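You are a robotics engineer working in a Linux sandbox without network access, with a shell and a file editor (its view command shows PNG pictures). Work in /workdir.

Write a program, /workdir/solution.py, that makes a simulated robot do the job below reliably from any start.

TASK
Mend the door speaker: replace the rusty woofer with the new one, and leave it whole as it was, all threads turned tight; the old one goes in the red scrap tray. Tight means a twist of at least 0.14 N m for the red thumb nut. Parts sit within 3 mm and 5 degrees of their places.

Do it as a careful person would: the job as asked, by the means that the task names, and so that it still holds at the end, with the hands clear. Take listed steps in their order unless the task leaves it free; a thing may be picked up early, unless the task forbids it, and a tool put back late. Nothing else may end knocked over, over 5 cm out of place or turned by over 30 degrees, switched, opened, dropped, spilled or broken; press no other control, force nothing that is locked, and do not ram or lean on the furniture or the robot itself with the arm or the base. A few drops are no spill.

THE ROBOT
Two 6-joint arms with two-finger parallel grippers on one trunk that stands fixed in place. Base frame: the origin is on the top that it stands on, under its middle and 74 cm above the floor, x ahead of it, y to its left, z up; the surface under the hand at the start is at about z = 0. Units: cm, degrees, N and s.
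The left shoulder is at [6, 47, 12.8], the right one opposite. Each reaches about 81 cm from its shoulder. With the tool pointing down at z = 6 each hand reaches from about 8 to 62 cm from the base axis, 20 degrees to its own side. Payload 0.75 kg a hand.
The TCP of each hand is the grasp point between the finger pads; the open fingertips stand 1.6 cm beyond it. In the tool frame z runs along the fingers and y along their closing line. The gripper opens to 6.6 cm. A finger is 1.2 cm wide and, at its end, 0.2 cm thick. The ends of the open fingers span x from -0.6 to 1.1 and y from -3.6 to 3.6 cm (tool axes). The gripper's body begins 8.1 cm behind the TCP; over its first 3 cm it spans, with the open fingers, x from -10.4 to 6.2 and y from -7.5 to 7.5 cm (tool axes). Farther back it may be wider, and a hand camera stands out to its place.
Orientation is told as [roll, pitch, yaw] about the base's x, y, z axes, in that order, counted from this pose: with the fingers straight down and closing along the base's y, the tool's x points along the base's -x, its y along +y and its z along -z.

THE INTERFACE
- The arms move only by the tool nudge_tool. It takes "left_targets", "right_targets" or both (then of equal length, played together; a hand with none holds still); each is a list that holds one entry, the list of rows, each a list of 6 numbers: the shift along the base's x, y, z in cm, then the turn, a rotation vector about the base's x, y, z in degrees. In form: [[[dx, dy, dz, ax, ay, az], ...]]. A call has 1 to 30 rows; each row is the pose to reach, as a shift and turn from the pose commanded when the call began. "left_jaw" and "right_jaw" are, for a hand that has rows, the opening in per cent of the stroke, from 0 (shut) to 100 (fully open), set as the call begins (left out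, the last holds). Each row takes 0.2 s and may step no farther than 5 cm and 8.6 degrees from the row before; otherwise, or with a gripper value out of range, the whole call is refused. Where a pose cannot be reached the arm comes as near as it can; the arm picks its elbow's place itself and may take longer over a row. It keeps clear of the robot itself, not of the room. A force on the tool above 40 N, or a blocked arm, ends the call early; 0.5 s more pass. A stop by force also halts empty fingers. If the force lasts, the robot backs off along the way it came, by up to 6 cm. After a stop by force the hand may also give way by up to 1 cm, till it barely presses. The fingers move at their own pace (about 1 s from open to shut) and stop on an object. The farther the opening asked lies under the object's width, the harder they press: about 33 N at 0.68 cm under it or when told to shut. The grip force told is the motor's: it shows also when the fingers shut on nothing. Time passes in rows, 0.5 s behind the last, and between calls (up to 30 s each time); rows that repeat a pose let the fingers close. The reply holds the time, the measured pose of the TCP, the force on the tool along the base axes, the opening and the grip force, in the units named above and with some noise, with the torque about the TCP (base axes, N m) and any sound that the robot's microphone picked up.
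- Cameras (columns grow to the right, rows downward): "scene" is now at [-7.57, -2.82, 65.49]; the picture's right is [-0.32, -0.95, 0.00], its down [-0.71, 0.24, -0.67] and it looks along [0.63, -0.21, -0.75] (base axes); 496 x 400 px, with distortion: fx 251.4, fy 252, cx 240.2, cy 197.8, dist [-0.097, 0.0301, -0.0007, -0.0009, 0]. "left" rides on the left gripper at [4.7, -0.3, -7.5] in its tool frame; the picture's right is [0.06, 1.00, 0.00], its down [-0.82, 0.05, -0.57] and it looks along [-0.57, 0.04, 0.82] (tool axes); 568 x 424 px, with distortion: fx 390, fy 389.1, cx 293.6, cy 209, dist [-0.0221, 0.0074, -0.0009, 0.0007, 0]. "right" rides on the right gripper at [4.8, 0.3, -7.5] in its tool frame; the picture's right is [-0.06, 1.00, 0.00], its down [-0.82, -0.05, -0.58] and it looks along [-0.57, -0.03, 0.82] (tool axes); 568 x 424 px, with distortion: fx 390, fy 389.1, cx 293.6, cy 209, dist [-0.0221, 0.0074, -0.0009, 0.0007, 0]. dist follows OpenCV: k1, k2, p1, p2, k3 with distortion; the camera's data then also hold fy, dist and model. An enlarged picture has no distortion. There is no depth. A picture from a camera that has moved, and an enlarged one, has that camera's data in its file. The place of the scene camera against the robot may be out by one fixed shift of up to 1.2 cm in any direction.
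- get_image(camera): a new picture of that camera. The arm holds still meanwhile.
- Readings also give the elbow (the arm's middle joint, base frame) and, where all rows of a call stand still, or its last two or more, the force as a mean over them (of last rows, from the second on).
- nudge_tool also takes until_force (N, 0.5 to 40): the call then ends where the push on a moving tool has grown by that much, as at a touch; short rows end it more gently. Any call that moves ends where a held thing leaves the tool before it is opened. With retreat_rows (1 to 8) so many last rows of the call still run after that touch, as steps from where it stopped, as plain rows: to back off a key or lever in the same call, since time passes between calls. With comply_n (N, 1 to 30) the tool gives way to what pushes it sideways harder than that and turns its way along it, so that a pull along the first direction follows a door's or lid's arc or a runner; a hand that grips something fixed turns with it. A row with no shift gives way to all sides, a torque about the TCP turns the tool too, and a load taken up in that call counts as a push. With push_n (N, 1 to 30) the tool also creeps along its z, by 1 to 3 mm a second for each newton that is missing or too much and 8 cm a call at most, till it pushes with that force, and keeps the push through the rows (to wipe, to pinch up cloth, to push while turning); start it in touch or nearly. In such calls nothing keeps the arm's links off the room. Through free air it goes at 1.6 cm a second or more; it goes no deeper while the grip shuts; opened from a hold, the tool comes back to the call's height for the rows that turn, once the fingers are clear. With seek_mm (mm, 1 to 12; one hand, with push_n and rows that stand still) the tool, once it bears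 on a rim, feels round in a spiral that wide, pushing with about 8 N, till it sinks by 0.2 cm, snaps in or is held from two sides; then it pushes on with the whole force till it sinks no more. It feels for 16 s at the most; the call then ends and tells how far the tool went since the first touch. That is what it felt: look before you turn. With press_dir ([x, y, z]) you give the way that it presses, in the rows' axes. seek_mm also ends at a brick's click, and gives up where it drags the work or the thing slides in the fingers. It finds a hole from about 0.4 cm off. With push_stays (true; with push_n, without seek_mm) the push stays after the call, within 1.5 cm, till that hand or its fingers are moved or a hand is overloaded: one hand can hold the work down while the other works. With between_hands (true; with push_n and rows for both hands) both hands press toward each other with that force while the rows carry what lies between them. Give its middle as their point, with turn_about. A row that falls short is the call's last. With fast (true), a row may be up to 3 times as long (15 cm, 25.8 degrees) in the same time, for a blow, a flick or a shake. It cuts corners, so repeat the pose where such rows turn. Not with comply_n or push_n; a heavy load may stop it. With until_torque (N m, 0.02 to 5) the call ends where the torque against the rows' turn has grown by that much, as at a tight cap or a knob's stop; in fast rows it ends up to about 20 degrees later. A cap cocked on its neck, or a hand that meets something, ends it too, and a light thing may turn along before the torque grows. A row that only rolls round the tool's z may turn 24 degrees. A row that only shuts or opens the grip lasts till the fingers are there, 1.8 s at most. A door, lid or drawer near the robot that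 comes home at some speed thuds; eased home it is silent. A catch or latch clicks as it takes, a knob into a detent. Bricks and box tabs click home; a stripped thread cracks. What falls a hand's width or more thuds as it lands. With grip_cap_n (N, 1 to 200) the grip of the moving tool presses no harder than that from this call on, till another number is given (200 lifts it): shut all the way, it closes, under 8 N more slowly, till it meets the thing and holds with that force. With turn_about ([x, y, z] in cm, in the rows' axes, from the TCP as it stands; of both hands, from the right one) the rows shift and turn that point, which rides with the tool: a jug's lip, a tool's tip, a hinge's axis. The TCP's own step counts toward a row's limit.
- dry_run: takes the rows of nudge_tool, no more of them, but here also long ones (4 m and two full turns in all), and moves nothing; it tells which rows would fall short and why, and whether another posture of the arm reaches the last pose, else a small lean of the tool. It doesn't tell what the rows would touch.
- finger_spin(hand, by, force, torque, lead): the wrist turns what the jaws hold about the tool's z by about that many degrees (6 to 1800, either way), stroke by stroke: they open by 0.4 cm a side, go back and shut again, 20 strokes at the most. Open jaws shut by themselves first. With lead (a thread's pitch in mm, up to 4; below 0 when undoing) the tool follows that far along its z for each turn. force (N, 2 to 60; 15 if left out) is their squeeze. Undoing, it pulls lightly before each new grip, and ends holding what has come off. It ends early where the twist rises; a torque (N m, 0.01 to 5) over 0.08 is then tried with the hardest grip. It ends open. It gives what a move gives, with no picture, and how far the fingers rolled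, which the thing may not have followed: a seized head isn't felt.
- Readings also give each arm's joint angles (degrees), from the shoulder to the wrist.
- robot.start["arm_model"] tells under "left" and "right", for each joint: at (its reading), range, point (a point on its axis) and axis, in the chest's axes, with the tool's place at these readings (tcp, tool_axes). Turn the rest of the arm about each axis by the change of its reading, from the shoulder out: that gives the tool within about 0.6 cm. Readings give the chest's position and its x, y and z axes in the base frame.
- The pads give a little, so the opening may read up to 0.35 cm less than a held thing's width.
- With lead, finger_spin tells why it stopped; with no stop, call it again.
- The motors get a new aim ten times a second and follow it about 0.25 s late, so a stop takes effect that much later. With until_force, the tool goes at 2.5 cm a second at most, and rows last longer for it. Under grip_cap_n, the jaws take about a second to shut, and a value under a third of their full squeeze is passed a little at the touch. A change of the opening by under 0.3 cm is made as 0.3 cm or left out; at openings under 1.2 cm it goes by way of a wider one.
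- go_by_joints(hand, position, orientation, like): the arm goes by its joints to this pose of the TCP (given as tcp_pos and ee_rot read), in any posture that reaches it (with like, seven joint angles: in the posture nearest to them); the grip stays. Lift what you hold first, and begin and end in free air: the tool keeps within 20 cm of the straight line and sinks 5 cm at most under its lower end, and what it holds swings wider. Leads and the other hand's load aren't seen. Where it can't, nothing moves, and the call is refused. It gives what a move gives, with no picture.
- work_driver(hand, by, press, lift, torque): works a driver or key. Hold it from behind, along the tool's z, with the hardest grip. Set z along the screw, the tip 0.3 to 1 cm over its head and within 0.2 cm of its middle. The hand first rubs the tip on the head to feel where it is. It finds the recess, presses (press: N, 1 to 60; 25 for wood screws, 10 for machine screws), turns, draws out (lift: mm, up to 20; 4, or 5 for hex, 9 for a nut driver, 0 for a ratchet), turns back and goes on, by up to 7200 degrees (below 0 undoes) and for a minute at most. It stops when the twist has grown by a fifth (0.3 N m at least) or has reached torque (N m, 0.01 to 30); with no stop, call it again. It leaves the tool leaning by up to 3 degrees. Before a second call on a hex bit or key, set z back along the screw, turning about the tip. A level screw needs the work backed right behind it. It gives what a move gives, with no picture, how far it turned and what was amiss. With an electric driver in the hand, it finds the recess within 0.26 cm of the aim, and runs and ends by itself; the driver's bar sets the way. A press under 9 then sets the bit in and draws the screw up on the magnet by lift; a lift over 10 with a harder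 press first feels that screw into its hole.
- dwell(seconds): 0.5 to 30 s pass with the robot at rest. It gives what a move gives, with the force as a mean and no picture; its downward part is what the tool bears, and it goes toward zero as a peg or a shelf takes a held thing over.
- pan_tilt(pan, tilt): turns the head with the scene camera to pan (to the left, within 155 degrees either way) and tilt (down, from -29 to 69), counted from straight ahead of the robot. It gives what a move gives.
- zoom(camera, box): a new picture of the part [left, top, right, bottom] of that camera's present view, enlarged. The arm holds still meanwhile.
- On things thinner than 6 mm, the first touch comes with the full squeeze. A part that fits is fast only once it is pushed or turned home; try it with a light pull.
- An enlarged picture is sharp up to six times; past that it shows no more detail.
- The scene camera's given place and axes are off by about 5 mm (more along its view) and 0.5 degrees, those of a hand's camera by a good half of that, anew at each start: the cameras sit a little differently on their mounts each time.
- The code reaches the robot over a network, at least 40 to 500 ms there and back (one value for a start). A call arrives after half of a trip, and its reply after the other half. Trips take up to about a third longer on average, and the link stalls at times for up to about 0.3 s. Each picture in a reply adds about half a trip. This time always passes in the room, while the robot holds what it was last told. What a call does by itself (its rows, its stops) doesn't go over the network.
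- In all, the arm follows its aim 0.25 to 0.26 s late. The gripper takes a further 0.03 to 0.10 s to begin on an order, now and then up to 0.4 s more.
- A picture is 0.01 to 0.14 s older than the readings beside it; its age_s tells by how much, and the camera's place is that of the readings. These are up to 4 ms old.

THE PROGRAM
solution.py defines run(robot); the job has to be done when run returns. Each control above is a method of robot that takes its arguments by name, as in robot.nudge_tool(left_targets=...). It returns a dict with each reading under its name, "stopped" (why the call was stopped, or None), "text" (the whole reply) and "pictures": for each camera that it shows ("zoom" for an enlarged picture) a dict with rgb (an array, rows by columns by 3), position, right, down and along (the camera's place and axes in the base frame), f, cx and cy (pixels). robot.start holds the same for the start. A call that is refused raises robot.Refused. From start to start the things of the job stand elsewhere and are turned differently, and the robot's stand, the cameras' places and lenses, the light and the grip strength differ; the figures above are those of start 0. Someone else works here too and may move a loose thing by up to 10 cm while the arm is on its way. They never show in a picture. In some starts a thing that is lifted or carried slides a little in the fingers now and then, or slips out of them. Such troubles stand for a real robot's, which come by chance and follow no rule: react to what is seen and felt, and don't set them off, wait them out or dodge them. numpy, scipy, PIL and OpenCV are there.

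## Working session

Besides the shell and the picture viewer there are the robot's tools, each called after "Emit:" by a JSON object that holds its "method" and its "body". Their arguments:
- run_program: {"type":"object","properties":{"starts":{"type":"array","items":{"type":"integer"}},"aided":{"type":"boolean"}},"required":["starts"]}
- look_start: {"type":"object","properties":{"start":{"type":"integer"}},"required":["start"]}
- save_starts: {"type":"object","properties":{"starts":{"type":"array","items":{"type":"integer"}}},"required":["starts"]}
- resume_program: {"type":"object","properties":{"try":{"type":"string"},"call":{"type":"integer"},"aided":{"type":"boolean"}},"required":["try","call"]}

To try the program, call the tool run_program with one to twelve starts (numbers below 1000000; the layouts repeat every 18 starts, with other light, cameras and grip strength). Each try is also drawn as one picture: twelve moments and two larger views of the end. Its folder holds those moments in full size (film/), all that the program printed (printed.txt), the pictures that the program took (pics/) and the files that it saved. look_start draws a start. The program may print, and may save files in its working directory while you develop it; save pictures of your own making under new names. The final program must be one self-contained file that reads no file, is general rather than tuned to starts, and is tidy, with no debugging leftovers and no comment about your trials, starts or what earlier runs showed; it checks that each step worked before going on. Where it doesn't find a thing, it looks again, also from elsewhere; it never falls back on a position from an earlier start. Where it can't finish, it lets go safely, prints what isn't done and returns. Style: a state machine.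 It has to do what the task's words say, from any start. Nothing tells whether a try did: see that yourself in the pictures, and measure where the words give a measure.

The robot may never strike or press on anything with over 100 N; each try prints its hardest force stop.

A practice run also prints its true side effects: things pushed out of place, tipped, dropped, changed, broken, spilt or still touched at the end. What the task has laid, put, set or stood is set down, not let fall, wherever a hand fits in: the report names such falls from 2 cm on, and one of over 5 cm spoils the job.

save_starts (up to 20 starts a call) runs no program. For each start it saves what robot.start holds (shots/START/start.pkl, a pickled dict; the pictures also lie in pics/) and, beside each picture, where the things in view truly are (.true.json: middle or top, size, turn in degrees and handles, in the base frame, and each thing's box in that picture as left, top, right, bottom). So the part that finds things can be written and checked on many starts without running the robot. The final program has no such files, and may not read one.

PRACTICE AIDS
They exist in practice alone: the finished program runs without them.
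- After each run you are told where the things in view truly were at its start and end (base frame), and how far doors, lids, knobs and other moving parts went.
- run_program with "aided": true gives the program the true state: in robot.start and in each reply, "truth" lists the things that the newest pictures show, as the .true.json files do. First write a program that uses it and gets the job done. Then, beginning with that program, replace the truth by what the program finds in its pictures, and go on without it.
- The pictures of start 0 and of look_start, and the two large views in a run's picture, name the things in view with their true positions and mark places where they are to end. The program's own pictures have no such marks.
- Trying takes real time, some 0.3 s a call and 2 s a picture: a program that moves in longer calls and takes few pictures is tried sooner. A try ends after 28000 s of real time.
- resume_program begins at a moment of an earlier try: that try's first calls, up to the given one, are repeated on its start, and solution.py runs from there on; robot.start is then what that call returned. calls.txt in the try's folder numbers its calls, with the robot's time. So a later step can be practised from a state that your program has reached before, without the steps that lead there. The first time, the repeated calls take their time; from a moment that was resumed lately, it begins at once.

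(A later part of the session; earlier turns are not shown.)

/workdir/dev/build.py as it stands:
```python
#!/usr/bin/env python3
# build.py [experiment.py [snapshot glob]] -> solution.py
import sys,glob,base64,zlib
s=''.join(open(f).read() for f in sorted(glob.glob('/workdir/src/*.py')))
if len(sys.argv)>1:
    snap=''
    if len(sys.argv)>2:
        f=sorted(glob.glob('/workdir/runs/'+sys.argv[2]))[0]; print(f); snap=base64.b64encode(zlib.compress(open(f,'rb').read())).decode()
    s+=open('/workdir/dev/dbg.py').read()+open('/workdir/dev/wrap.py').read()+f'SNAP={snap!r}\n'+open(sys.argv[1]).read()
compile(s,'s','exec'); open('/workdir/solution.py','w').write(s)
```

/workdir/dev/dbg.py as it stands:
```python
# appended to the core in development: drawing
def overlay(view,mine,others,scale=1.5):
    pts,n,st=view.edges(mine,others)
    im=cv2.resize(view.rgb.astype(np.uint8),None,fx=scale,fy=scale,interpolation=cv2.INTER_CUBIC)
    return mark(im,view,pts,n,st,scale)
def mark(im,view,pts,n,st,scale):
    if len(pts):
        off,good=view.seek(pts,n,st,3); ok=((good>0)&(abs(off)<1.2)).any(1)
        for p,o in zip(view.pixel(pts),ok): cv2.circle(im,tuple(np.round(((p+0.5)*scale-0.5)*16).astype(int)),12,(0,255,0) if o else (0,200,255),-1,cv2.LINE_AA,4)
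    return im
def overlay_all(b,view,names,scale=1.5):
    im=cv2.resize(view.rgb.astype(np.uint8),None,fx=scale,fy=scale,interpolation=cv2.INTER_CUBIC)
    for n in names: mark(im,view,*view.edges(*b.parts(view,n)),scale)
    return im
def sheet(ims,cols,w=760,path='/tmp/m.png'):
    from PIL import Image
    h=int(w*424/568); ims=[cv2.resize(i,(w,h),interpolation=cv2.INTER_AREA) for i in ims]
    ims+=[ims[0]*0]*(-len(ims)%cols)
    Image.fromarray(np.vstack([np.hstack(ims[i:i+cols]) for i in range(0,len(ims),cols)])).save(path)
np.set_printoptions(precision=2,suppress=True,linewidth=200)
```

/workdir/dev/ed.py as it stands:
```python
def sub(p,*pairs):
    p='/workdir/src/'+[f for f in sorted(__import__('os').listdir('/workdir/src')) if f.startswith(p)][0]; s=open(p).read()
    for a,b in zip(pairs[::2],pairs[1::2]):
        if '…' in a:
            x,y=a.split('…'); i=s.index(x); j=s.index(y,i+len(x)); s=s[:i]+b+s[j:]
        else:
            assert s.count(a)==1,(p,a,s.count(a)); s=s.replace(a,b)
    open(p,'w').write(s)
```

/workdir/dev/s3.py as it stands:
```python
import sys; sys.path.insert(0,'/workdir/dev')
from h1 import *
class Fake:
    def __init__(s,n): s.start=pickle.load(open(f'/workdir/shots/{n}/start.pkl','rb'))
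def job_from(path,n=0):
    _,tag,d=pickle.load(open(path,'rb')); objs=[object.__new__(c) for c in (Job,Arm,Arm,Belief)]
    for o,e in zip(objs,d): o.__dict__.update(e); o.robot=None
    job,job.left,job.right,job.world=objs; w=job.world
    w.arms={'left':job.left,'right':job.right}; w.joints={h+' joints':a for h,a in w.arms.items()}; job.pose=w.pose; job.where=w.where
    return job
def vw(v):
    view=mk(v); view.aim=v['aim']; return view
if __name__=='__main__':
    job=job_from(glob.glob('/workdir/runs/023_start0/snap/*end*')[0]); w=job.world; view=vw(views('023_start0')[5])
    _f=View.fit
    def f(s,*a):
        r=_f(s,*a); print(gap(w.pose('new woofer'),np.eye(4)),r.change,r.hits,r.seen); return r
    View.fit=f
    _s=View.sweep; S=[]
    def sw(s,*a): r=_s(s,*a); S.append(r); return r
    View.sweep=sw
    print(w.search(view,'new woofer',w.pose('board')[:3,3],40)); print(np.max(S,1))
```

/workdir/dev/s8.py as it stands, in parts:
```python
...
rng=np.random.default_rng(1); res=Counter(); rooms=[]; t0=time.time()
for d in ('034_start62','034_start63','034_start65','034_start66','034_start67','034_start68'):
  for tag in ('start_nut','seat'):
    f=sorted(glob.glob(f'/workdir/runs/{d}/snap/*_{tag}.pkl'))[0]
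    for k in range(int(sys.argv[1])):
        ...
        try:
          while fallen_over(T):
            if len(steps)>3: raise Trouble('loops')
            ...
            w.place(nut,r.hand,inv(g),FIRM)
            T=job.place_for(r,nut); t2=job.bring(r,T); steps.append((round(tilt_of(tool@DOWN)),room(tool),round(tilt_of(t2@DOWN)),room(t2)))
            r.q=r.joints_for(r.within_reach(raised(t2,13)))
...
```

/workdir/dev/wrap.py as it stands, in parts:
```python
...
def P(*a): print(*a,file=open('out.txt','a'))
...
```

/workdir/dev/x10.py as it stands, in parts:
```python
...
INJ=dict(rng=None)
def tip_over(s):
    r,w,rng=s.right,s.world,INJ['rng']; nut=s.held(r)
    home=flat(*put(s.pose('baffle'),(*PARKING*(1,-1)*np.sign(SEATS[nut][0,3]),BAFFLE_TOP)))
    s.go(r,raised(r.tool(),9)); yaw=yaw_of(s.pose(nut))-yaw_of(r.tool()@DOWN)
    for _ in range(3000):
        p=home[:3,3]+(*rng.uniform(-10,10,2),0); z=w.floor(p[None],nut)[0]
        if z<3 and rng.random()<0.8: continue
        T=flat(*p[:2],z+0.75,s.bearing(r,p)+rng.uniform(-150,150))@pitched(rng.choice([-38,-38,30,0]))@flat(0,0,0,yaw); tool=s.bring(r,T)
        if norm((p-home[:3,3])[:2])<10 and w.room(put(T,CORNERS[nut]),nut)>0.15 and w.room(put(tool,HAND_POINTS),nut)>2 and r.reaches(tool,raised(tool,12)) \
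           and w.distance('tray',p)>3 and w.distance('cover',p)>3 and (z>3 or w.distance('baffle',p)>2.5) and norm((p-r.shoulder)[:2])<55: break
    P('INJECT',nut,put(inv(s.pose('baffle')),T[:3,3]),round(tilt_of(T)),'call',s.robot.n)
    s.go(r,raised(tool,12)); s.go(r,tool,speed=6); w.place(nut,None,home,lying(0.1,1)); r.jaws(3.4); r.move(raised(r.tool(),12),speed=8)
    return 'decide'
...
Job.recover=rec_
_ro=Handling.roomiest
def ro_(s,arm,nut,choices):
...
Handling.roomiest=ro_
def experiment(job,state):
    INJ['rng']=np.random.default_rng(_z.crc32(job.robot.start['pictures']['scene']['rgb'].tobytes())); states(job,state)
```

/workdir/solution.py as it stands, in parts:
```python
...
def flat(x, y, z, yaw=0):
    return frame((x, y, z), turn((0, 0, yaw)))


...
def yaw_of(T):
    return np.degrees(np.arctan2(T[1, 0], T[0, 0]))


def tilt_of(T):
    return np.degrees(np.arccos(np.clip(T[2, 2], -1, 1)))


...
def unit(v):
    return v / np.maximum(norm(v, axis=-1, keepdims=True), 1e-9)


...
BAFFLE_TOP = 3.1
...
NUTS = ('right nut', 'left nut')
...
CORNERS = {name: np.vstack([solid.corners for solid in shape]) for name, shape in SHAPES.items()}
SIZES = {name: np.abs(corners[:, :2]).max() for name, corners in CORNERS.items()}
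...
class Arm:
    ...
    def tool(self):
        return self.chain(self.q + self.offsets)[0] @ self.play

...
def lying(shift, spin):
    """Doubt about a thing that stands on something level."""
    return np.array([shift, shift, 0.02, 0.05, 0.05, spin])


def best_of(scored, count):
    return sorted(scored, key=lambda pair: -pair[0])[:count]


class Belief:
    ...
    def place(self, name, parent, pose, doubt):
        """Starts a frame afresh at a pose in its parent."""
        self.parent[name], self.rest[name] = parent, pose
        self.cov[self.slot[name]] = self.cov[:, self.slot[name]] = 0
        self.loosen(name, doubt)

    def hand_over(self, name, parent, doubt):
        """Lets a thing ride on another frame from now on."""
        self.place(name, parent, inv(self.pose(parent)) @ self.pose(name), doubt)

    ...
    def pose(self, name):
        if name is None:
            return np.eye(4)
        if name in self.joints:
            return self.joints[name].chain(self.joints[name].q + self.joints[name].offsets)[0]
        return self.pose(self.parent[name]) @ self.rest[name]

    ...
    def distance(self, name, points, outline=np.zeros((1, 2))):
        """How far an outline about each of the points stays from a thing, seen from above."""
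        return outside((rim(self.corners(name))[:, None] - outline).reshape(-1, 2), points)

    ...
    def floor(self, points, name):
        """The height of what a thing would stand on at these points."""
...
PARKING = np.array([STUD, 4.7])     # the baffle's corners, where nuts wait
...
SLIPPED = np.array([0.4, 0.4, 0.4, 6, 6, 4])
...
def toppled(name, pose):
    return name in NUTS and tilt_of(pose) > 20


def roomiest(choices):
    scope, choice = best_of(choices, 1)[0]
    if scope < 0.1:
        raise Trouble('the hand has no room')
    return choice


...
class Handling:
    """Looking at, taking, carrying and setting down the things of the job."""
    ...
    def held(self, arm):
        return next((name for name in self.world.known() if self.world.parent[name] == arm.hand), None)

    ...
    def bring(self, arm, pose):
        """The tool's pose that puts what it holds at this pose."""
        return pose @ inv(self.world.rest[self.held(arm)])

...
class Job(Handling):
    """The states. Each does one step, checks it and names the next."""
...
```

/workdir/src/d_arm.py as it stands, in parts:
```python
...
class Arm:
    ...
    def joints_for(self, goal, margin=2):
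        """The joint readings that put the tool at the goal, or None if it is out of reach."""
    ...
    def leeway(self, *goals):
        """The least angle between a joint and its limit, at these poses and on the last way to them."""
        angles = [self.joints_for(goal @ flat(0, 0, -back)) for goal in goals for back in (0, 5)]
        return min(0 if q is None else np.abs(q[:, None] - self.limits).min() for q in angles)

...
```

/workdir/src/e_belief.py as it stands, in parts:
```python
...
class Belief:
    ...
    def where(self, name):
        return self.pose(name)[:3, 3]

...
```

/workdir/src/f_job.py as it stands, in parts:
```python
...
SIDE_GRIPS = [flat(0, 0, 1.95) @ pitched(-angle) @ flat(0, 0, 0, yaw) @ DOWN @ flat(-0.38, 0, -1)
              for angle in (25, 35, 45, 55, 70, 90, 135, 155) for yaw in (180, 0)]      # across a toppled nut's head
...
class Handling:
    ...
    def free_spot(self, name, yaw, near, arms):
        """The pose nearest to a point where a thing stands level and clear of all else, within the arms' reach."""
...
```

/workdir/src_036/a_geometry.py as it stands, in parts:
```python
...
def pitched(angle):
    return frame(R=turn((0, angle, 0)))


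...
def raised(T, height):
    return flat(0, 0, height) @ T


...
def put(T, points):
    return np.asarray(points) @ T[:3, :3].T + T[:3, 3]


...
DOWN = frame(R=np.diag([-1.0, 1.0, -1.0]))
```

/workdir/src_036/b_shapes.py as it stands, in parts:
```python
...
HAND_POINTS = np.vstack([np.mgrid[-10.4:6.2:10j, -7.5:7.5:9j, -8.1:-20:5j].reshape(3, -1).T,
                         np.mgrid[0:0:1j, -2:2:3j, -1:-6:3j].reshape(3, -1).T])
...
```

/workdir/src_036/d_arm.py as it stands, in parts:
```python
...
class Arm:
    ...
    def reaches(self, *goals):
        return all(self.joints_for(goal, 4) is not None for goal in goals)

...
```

```bash
cd /workdir; cat dev/core.py | head -5; cat dev/s5.py dev/s6.py; python3 - <<'E'
import sys; sys.path.insert(0,'dev')
from ed import sub
sub('f','''        rest = flat(*here[:2, 3], pose[2, 3], yaw_of(here)) @ pitched…        if parent:''',
'''        self.world.place(name, None, flat(*here[:2, 3], pose[2, 3], yaw_of(here)), lying(0.3, 2))
        if toppled(name, pose):
            self.world.place(name, None, here, SLIPPED)
''','''        if parent:
            self.world.hand_over(name, parent, lying(0.2, 1.5))''','''        elif parent:
            self.world.hand_over(name, parent, lying(0.2, 1.5))''')
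sub('e','''        floor = self.floor(spots + 0.85…        odds = np.ones''',
'''        drop = -(CORNERS[name] @ tilt[2]).min() if name in NUTS else 0.85 * SIZES[name] * norm(downhill)
        spots[:, 2] = self.floor(spots + 0.85 * SIZES[name] * unit(downhill), name) + drop
''')
E
python3 dev/build.py; awk 'length>120' solution.py; sed -i "s/while fallen_over(T)/while toppled(nut,T)/" dev/s8.py; (time python3 dev/s8.py 12) 2>&1 | cut -c1-200 | tail -40
```

```text
import glob
exec(compile(''.join(open(f).read() for f in sorted(glob.glob('/workdir/src/*.py')))+open('/workdir/dev/dbg.py').read(),'/tmp/core_all.py','exec'))
open('/tmp/core_all.py','w').write(''.join(open(f).read() for f in sorted(glob.glob('/workdir/src/*.py')))+open('/workdir/dev/dbg.py').read())
# offline test of the search after drops: s5.py RUNGLOB
import sys,re,time; sys.path.insert(0,'/workdir/dev')
from s3 import *
def cases(g):
    for d in sorted(glob.glob('/workdir/runs/'+g)):
        seen=set(); armed=False
        for l in open(d+'/out.txt'):
            if 'injected drop' in l or l.startswith('SETBACK') and 'left the tool' in l: armed=True
            if l.startswith('=== recover') and armed: sn=int(l.split()[3])
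            m=re.match(r'SEARCH (\d+) scene ([a-z ]+) ',l)
            if m and armed: armed=False; yield d,sn,int(m[1]),m[2].strip()
def load(d,sn,n,name):
    job=job_from(f'{d}/snap/{sn:03d}_recover.pkl'); w=job.world; v=views(d.split('/')[-1])[n]
    if w.parent[name]: w.hand_over(name,None,SLIPPED)
    for h,a in w.arms.items(): a.q,a.read,a.width=v['arms'][h]; a.elbow=a.shoulder+(-8,0,30)
    return job,w,v,vw(v)
if __name__=='__main__':
  ims=[]
  for d,sn,n,name in cases(sys.argv[1]):
    job,w,v,view=load(d,sn,n,name); t0=time.time()
    ok=w.search(view,name,w.where(name),12,True); T=w.pose(name); c=w.corners(name); c=(c.max(0)+c.min(0))/2
    V=views(d.split('/')[-1]); tr=[a for k in sorted(V) if k>=n for a in V[k]['truth'] or [] if a['name'].endswith(name)][:1]
    H=w.relative(name,view.camera); f=view.fit(*w.parts(view,name),H@w.cov@H.T)
    print(d[-7:],n,name,ok,f'{f.hits}/{f.seen}',c.round(1),round(yaw_of(T)),round(tilt_of(T)),'|',[(a['centre'],a['yaw'],a['tilt']) for a in tr],round(time.time()-t0),flush=True)
    if tr and (tr[0]['tilt']>2 or not ok): ims.append(overlay(view,*w.parts(view,name),1))
  sheet(ims,3,480)
import re,sys,numpy as np
for f in sys.argv[1:]:
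    n=0
    for l in open(f):
        m=re.search(r'(True|False) (\d+)/(\d+) \[(.*?)\] (-?\d+) (\d+) \| \[\(\[(.*?)\], (.*?), (\d+)',l)
        if not m: print('?',l[:150]); continue
        n+=1; e=np.array(m[4].split(),float)-np.array(m[7].split(','),float); dy=(int(m[5])-float(m[8])+90)%180-90
        if m[1]=='False' or abs(e).max()>1.6 or abs(dy)>4 or abs(int(m[6])-int(m[9]))>3: print(l.strip()[:170])
    print(n)
tight 034_start66 start_nut [12.5  2.4] 70 [[15.0, 0.7, 55.0, 1.4]]
tight 034_start66 start_nut [-4.7 11.4] 92 [[2.0, 0.5, 19.0, 3.2], [36.0, 3.1, 35.0, 2.1]]
034_start66 seat [9.2 1.7] 4.3 92 reach 33 the hand has no room [] right hand
034_start66 seat [0.1 1.4] 4.3 92 reach 40 the hand has no room [] right hand
034_start66 seat [13.1 -6.9] 1.2 70 reach 24 the hand has no room [] right hand
034_start66 seat [-12.8   9.5] 1.2 70 reach 55 the hand has no room [] right hand
034_start66 seat [  2.5 -11. ] 1.2 92 reach 32 the hand has no room [] right hand
034_start66 seat [-12.5   9.7] 1.2 70 reach 55 the hand has no room [] right hand
034_start66 seat [1.1 3.7] 4.3 92 reach 40 the hand has no room [] right hand
034_start66 seat [-4.  12.7] 1.2 70 reach 50 the hand has no room [] right hand
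034_start66 seat [13.5 -9.8] 1.2 92 reach 22 the hand has no room [] right hand
034_start67 start_nut [10.9  3.3] 0.5 92 reach 41 the hand has no room [] right hand
034_start67 start_nut [-13.3   1.1] 0.5 92 reach 58 the hand has no room [] None
tight 034_start67 start_nut [ 3.6 -8.7] 92 [[22.0, 0.5, 70.0, 2.3]]
034_start67 start_nut [ 1.2 11.5] 0.5 70 reach 53 the hand has no room [] None
tight 034_start67 start_nut [11.2  2.6] 70 [[15.0, 0.9, 55.0, 1.5]]
034_start67 start_nut [-16.2   4.5] 0.5 70 reach 62 the hand has no room [] right hand
tight 034_start67 start_nut [-10.9   4.2] 70 [[20.0, 1.7, 90.0, 0.5]]
034_start67 start_nut [-4.9 -1.1] 3.7 92 reach 50 the hand has no room [] right hand
034_start67 seat [-17.1   4.6] 0.5 70 reach 63 the hand has no room [] None
tight 034_start67 seat [-14.    9.3] 70 [[15.0, 0.8, 16.0, 2.9], [1.0, 3.2, 1.0, 3.2], [26.0, 2.6, 45.0, 1.4]]
034_start68 start_nut [-2.1 13.7] 1.2 92 reach 49 the hand has no room [] None
tight 034_start68 start_nut [-10.4  11.8] 70 [[0.0, 0.9, 1.0, 3.2], [36.0, 3.1, 35.0, 2.1]]
034_start68 start_nut [ 5.1 -8.2] 1.2 70 reach 30 the hand has no room [] None
034_start68 start_nut [-12.1   2.6] 1.2 70 reach 50 the hand has no room [] None
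034_start68 start_nut [13.1  0.9] 1.2 92 reach 29 the hand has no room [] None
034_start68 seat [6.5 4. ] 4.3 92 reach 36 the hand has no room [] right hand
034_start68 seat [-14.6   8.2] 1.2 92 reach 55 the hand has no room [] right hand
034_start68 seat [-14.9   9. ] 1.2 92 reach 56 the hand has no room [] None
tight 034_start68 seat [-5.3 13. ] 70 [[0.0, 1.2, 70.0, 0.6]]
tight 034_start68 seat [17.2 -7.1] 70 [[0.0, 0.6, 70.0, 0.6]]
034_start68 seat [-3.1  0.3] 4.3 70 reach 41 the hand has no room [] right hand
tight 034_start68 seat [ 7.6 -8.7] 70 [[15.0, 0.8, 55.0, 2.0]]
034_start68 seat [-13.   10.1] 1.2 92 reach 55 the hand has no room [] right hand
034_start68 seat [1.5 0.6] 4.3 92 reach 37 the hand has no room [] right hand
Counter({(1, 'ok'): 56, 'the hand has': 47, (3, 'ok'): 24, (2, 'ok'): 10, 'loops': 6, (4, 'ok'): 1}) 218.30217337608337

real	3m38.927s
user	4m2.384s
sys	0m1.994s
```

```bash
cd /workdir; python3 dev/s7.py
```

```text
031_start37 387 scene True 70/84 [5.06 4.86 4.24] 80 -92 4
031_start37 389 right True 96/108 [5.12 5.17 3.88] 71 -100 4
031_start37 404 scene True 69/86 [5.05 4.84 4.24] 80 -92 4
031_start37 406 right True 92/109 [5.1  5.14 3.9 ] 72 -100 4
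034_start61 403 scene True 71/83 [ 7.19 -4.78  4.26] 92 41 4
034_start61 405 right True 75/82 [ 7.18 -4.91  4.41] 92 45 3
034_start61 420 scene True 74/82 [ 7.19 -4.72  4.18] 96 39 4
034_start61 434 scene True 75/83 [ 7.17 -4.76  4.22] 94 40 4
```

```bash
cd /workdir; cat > dev/s9.py <<'E'
import sys,time; sys.path.insert(0,'/workdir/dev')
from s3 import *
for d in ('034_start62','034_start66','034_start67','034_start68'):
  for tag in ('start_nut','seat'):
    f=sorted(glob.glob(f'/workdir/runs/{d}/snap/*_{tag}.pkl'))[0]
    job=job_from(f); w=job.world; r=job.right; nut=NUTS[0]; r.limits[4,0]=15
    r.q=r.joints_for(flat(27,-42,28.8)@DOWN); b=w.pose('baffle')
    print(d,tag,'baffle',b[:3,3].round(1),'cover',w.where('cover').round(1),'new',w.where('new woofer').round(1),'tray',w.where('tray').round(1))
    for near in ((-18,-6),(-14,-10),(0,-14),(12,-12),(-14,8)):
        c=job.free_spot(nut,0,put(b,(*near,0)),(r,)); out=[]
        for yaw in range(0,360,15):
            T=raised(c@flat(0,0,0,yaw)@pitched(71),0.58)@SIDE_GRIPS[0]
            room=w.room(put(T,HAND_POINTS),nut); lw=r.leeway(T)
            if room>0.5 and lw>5: out.append((yaw,round(float(room),1),round(lw)))
        print('   ',near,c[:3,3].round(1),out)
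E
python3 dev/s9.py | cut -c1-220
```

```text
034_start62 start_nut baffle [33.9 -9.9  0.8] cover [ 13.6 -17.6  -0.5] new [33.9 -9.9  3.9] tray [ 38.1 -34.3   0.5]
    (-18, -6) [20.   1.5 -0.7] []
    (-14, -10) [20.   1.5 -0.7] []
    (0, -14) [20.  -5.5 -0.7] []
    (12, -12) [ 24.  -23.    0.5] [(255, 0.5, 17), (270, 0.7, 26), (285, 0.7, 34), (315, 0.7, 31), (330, 0.7, 28)]
    (-14, 8) [20.   1.  -0.7] []
034_start62 seat baffle [33.9 -9.9  0.8] cover [ 13.5 -17.7  -0.6] new [15.1  2.  -0.5] tray [ 38.  -34.3   0.5]
    (-18, -6) [24.   3.   0.5] [(165, 0.9, 21), (180, 0.9, 29), (195, 0.7, 36)]
    (-14, -10) [24.   3.   0.5] [(165, 0.9, 21), (180, 0.9, 29), (195, 0.7, 36)]
    (0, -14) [10.  -5.5 -0.7] [(15, 0.5, 25)]
    (12, -12) [ 24.  -23.    0.5] [(270, 0.7, 26), (285, 0.7, 34), (315, 0.7, 31), (330, 0.7, 28)]
    (-14, 8) [24.   3.   0.5] [(165, 0.9, 21), (180, 0.9, 29), (195, 0.7, 36)]
034_start66 start_nut baffle [ 28.2 -15.1   1.2] cover [  8.5 -20.   -0. ] new [ 28.3 -15.1   4.3] tray [ 32.4 -39.4   1.1]
    (-18, -6) [22.   1.   1.2] [(180, 1.0, 34), (225, 0.6, 10)]
    (-14, -10) [18.5 -1.   1.2] []
    (0, -14) [14. -8.  0.] []
    (12, -12) [14. -8.  0.] []
    (-14, 8) [29.5 -1.5  1.2] [(150, 2.8, 21), (165, 1.9, 30), (180, 1.1, 37)]
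034_start66 seat baffle [ 28.2 -15.1   1.2] cover [  8.4 -20.   -0. ] new [22.9  5.4  1.2] tray [ 32.4 -39.4   1.1]
    (-18, -6) [18.  -2.5  1.2] []
    (-14, -10) [18.  -2.5  1.2] []
    (0, -14) [14. -8.  0.] []
    (12, -12) [14. -8.  0.] []
    (-14, 8) [29.5 -1.5  1.2] [(180, 1.1, 37)]
034_start67 start_nut baffle [33.6 -9.9  0.6] cover [ 13.6 -17.3  -0.5] new [33.7 -9.9  3.7] tray [ 38.1 -34.1   0.5]
    (-18, -6) [19.5  1.5 -0.7] []
    (-14, -10) [19.5  1.5 -0.7] []
    (0, -14) [19.5 -5.  -0.7] []
    (12, -12) [ 24.  -23.    0.5] [(255, 0.6, 16), (270, 0.7, 25), (285, 0.7, 34), (315, 0.6, 31), (330, 0.6, 28)]
    (-14, 8) [19.5  1.  -0.7] []
034_start67 seat baffle [33.6 -9.9  0.6] cover [ 13.6 -17.3  -0.5] new [14.7  2.3 -0.4] tray [ 38.1 -34.    0.5]
    (-18, -6) [23.5  3.5  0.5] [(165, 0.9, 20), (180, 0.8, 29), (195, 0.7, 36)]
    (-14, -10) [23.5  3.5  0.5] [(165, 0.9, 20), (180, 0.8, 29), (195, 0.7, 36)]
    (0, -14) [ 9.5 -5.  -0.7] []
    (12, -12) [ 24.  -23.    0.5] [(255, 0.6, 16), (270, 0.7, 25), (285, 0.7, 34), (315, 0.6, 31), (330, 0.6, 28)]
    (-14, 8) [23.5  3.5  0.5] [(165, 0.9, 20), (180, 0.8, 29), (195, 0.7, 36)]
034_start68 start_nut baffle [ 28.3 -15.8   1.2] cover [  8.5 -19.8  -0.1] new [ 28.4 -15.8   4.3] tray [ 32.4 -39.8   1.2]
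    (-18, -6) [22.5  1.   1.2] [(150, 0.6, 14), (180, 1.5, 34), (225, 0.8, 9)]
    (-14, -10) [18.5 -1.5  1.2] []
    (0, -14) [14.5 -7.5 -0. ] []
    (12, -12) [14.5 -7.5 -0. ] []
    (-14, 8) [32.  -2.5  1.2] [(150, 2.0, 22), (165, 1.6, 31), (180, 0.8, 38)]
034_start68 seat baffle [ 28.4 -15.8   1.2] cover [  8.5 -19.8  -0.1] new [23.5  5.   1.2] tray [ 32.4 -39.8   1.2]
    (-18, -6) [18.5 -2.5  1.2] []
    (-14, -10) [18.5 -2.5  1.2] []
    (0, -14) [14.5 -7.5 -0. ] []
    (12, -12) [14.5 -7.5 -0. ] []
    (-14, 8) [31.5 -2.5  1.2] []
```

```bash
cd /workdir; python3 - <<'E'
import sys; sys.path.insert(0,'dev')
from ed import sub
sub('f',
"return roomiest([(self.scope(arm, name, pose @ tool), tool) for tool in SIDE_GRIPS])",
"return self.side_grip(name)",
'''    def scope(self, arm, nut, *tools):…    def astray''',
'''    def scope(self, nut, tool):
        """How much room the right hand and its joints have at this pose; 1 is plenty."""
        room = self.world.room(put(tool, HAND_POINTS), nut)
        return min(1, room / 2, self.right.leeway(tool) / 30) if room > 0 else 0

    def standing(self, nut, grip):
        """The best pose in a free corner of the baffle to stand a nut with this grip, as (scope, pose)."""
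        other = next(name for name in NUTS if name != nut)
        poses = [self.pose('baffle') @ flat(*PARKING * (a, b), BAFFLE_TOP, yaw)
                 for a in BOTH for b in BOTH for yaw in HEADINGS]
        return best_of([(self.scope(nut, pose @ grip), pose) for pose in poses
                        if self.world.distance(other, pose[:3, 3]) > 2], 1)[0]

    def side_grip(self, nut):
        """A grip on a toppled nut, if possible one that lets the hand stand it up."""
        scopes = [self.scope(nut, self.pose(nut) @ grip) for grip in SIDE_GRIPS]
        return roomiest([(min(scope, max(self.standing(nut, grip)[0], 0.15)), grip)
                         for scope, grip in best_of(zip(scopes, SIDE_GRIPS), len(scopes)) if scope])

    def place_for(self, nut):
        """Where to stand the held nut or, if the grip is no good for that, where to lay it down for a better one."""
        grip = inv(self.world.rest[nut])
        choices = [self.standing(nut, grip)]
        for near in put(self.pose('baffle'), ((-18, -6, 0), (-14, 8, 0), (12, -12, 0))) if choices[0][0] < 0.15 else ():
            clearing = self.free_spot(nut, 0, near, (self.right,))
            for yaw in HEADINGS:
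                poses = [clearing @ flat(0, 0, height, yaw) @ pitched(tilt) for tilt, height in ((71, 0.58), (115, 2))]
                again = max(self.scope(nut, poses[0] @ better) for better in SIDE_GRIPS[:6:2])
                choices += [(min(again, self.scope(nut, pose @ grip)), pose) for pose in poses]
        return roomiest(choices)

''',
'''    scope, choice = best_of(choices, 1)[0]
''','''    """The best of pairs (scope, choice)."""
    scope, choice = best_of([(0, None), *choices], 1)[0]
''',
'''SIDE_GRIPS = [''','''HEADINGS = range(0, 360, 15)
SIDE_GRIPS = [''')
sub('g','self.place_for(right, nut)','self.place_for(nut)')
E
sed -i 's/job.place_for(r,nut)/job.place_for(nut)/' dev/s8.py; python3 dev/build.py; awk 'length>120' solution.py;  (time python3 dev/s8.py 8) 2>&1 | cut -c1-160 | tail -40
```

```text
tight 034_start62 seat [0.3 1.4] 92 [[37.0, 0.5, 55.0, 2.2]]
034_start62 seat [-7.6 10.8] 0.5 92 reach 59 loops [[43.0, 0.4, 20.0, 2.7], [25.0, 2.4, 25.0, 2.9], [25.0, 2.9, 25.0, 2.9], [25.0, 2.9, 25.0, 2.9]] right hand
tight 034_start63 start_nut [3.8 5.7] 92 [[2.0, 0.9, 90.0, 0.6]]
tight 034_start63 start_nut [-12.2  -0. ] 70 [[35.0, 0.9, 35.0, 2.6]]
034_start63 start_nut [ 0.6 -9.5] 1.2 92 reach 36 the hand has no room [] None
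tight 034_start63 seat [ 5.5 -3.6] 92 [[47.0, 1.1, 45.0, 1.4]]
034_start63 seat [ 1.3 10.3] 1.2 92 reach 48 loops [[2.0, 1.3, 25.0, 2.9], [25.0, 2.9, 25.0, 2.9], [25.0, 2.9, 25.0, 2.9], [25.0, 2.9, 25.0, 2.9]] right hand
tight 034_start63 seat [-2.2 -9.8] 70 [[25.0, 0.9, 45.0, 2.7]]
tight 034_start65 start_nut [13.2 -0.8] 70 [[15.0, 0.7, 55.0, 1.6]]
tight 034_start65 start_nut [-14.2   8.8] 92 [[43.0, 0.6, 20.0, 1.9], [25.0, 2.4, 25.0, 2.5], [60.0, 1.9, 55.0, 1.6]]
034_start65 start_nut [ 2.1 -9.6] 1.2 92 reach 35 the hand has no room [] None
tight 034_start65 seat [ 5.3 -1.6] 92 [[22.0, 2.8, 70.0, 0.5]]
tight 034_start65 seat [-4.6 -4.1] 92 [[22.0, 1.4, 70.0, 0.5]]
tight 034_start66 start_nut [12.8  3.2] 70 [[15.0, 0.7, 55.0, 1.4]]
034_start66 seat [-6.8 11.1] 1.2 92 reach 51 the hand has no room [] None
tight 034_start66 seat [-2.4 11.9] 92 [[22.0, 0.4, 70.0, 1.0]]
tight 034_start67 start_nut [-15.    2.1] 92 [[2.0, 1.4, 90.0, 0.5]]
034_start67 start_nut [12.2 -7.1] 0.5 70 reach 32 the hand has no room [] None
tight 034_start67 start_nut [-5.3 12.6] 70 [[20.0, 0.5, 90.0, 0.5]]
034_start67 start_nut [  0.6 -10.7] 0.5 92 reach 40 the hand has no room [] None
034_start67 start_nut [-15.4  11.6] 0.5 70 reach 66 the hand has no room [] None
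tight 034_start67 seat [11.9 -7.5] 70 [[25.0, 0.8, 45.0, 1.4]]
034_start67 seat [-0.9 11.5] 0.5 70 reach 55 loops [[20.0, 1.6, 25.0, 2.7], [25.0, 2.7, 25.0, 2.7], [25.0, 2.7, 25.0, 2.7], [25.0, 2.7, 25.0, 2.7]] right hand
tight 034_start67 seat [12.2  1.5] 92 [[22.0, 0.5, 1.0, 2.8], [16.0, 2.2, 55.0, 2.1]]
034_start67 seat [-5.3  9.9] 0.5 92 reach 57 the hand has no room [] None
034_start67 seat [-3.5 -0.2] 3.7 92 reach 49 loops [[2.0, 2.4, 25.0, 2.1], [25.0, 2.7, 25.0, 2.7], [25.0, 2.7, 25.0, 2.7], [25.0, 2.7, 25.0, 2.7]] right hand
tight 034_start68 start_nut [ 1.6 -8.9] 70 [[15.0, 0.9, 55.0, 1.5]]
tight 034_start68 start_nut [9.  1.7] 92 [[22.0, 1.4, 70.0, 0.7]]
tight 034_start68 start_nut [-6.1 11.4] 92 [[2.0, 0.8, 19.0, 2.4], [16.0, 3.0, 55.0, 2.0]]
tight 034_start68 start_nut [13.1 -6.9] 70 [[15.0, 0.5, 55.0, 2.0]]
034_start68 start_nut [  2.5 -11.2] 1.2 92 reach 31 loops [[2.0, 0.6, 25.0, 3.1], [25.0, 3.1, 25.0, 3.1], [25.0, 3.1, 25.0, 3.1], [25.0, 3.1, 25.0, 3.1]] right 
tight 034_start68 seat [13.6 -9.8] 92 [[22.0, 0.7, 70.0, 0.6]]
034_start68 seat [10.8  3.2] 1.2 92 reach 32 loops [[2.0, 1.6, 25.0, 2.4], [25.0, 2.4, 25.0, 2.4], [25.0, 2.4, 25.0, 2.4], [25.0, 2.4, 25.0, 2.4]] right hand
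tight 034_start68 seat [ 3.2 -3.9] 92 [[22.0, 2.8, 70.0, 0.6]]
tight 034_start68 seat [-14.6   0.6] 70 [[0.0, 3.0, 70.0, 0.6]]
Counter({(1, 'ok'): 71, 'the hand has': 11, 'loops': 7, (2, 'ok'): 6, (3, 'ok'): 1}) 354.878536939621

real	5m55.281s
user	6m5.560s
sys	0m1.483s
```

```bash
cd /workdir; python3 - <<'E'
import sys; sys.path.insert(0,'dev')
from ed import sub
sub('f',
'''        choices = [self.standing(nut, grip)]…    def astray''',
'''        choices = [self.standing(nut, grip)]
        if choices[0][0] < 0.15:
            lean = pitched(max(ON_ITS_SIDE, tilt_of(grip @ DOWN) - 35))
            for near in put(self.pose('baffle'), ((-18, -6, 0), (-14, 8, 0), (12, -12, 0))):
                clearing = raised(self.free_spot(nut, 0, near, (self.right,)), -put(lean, CORNERS[nut])[:, 2].min())
                for spot in (clearing @ flat(0, 0, 0, yaw) for yaw in HEADINGS):
                    again = max(self.scope(nut, spot @ pitched(ON_ITS_SIDE) @ better) for better in SIDE_GRIPS[:6:2])
                    choices.append((min(again, self.scope(nut, spot @ lean @ grip)), spot @ lean))
        return roomiest(choices)

''',
'''HEADINGS = range(0, 360, 15)
''','''ON_ITS_SIDE = 71          # the tilt of a nut that lies
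HEADINGS = range(0, 360, 15)
''')
E
python3 - <<'E'
s=open('/workdir/dev/x10.py').read()
i=s.index('_ro=Handling.roomiest'); j=s.index('def experiment')
s=s[:i]+'''def told(f,tool):
    def g(s,nut):
        c=f(s,nut); T=tool(s,nut,c)
        P('ROOM',f.__name__,T[:3,3].round(1).tolist(),'lean',round(tilt_of(T@DOWN)),'own',round(tilt_of(c if f.__name__=='place_for' else c@DOWN)),'room',round(float(s.world.room(put(T,HAND_POINTS),nut)),1),'lee',round(s.right.leeway(T))); return c
    return g
Handling.side_grip=told(Handling.side_grip,lambda s,nut,c:s.pose(nut)@c)
Handling.place_for=told(Handling.place_for,lambda s,nut,c:s.bring(s.right,c))
'''+s[j:]
s=s.replace("r.reaches(tool,raised(tool,12))","r.leeway(tool,raised(tool,12))>4")
# only one nut, chosen at random, is tipped over
s=s.replace("""nut=s.held(r)
""","""nut=s.held(r)
    if nut!=INJ.setdefault('nut',NUTS[rng.integers(2)]) or INJ.get('done'): return _park(s)
    INJ['done']=True
""").replace("def tip_over(s):","_park=Job.park_nut\ndef tip_over(s):")
open('/workdir/dev/x10.py','w').write(s)
E
python3 dev/build.py; awk 'length>120' solution.py;  (time python3 dev/s8.py 4) 2>&1 | cut -c1-160 | grep -v ^tight | tail -20; python3 dev/build.py dev/x10.py
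```

```text
034_start62 start_nut [11.9 -2.7] 0.5 70 reach 36 the hand has no room [] None
034_start62 start_nut [-12.6   5.1] 0.5 92 reach 60 the hand has no room [] None
034_start62 seat [-0.2 11.4] 0.5 92 reach 54 the hand has no room [] None
034_start62 seat [-13.8   8. ] 0.5 70 reach 62 the hand has no room [] None
034_start63 start_nut [  0.9 -10.4] 1.2 92 reach 35 the hand has no room [] None
034_start68 seat [ 2.2 -9.8] 1.2 92 reach 32 the hand has no room [] None
Counter({(1, 'ok'): 36, 'the hand has': 6, (2, 'ok'): 6}) 123.93403744697571

real	2m4.372s
user	2m6.766s
sys	0m0.275s
```

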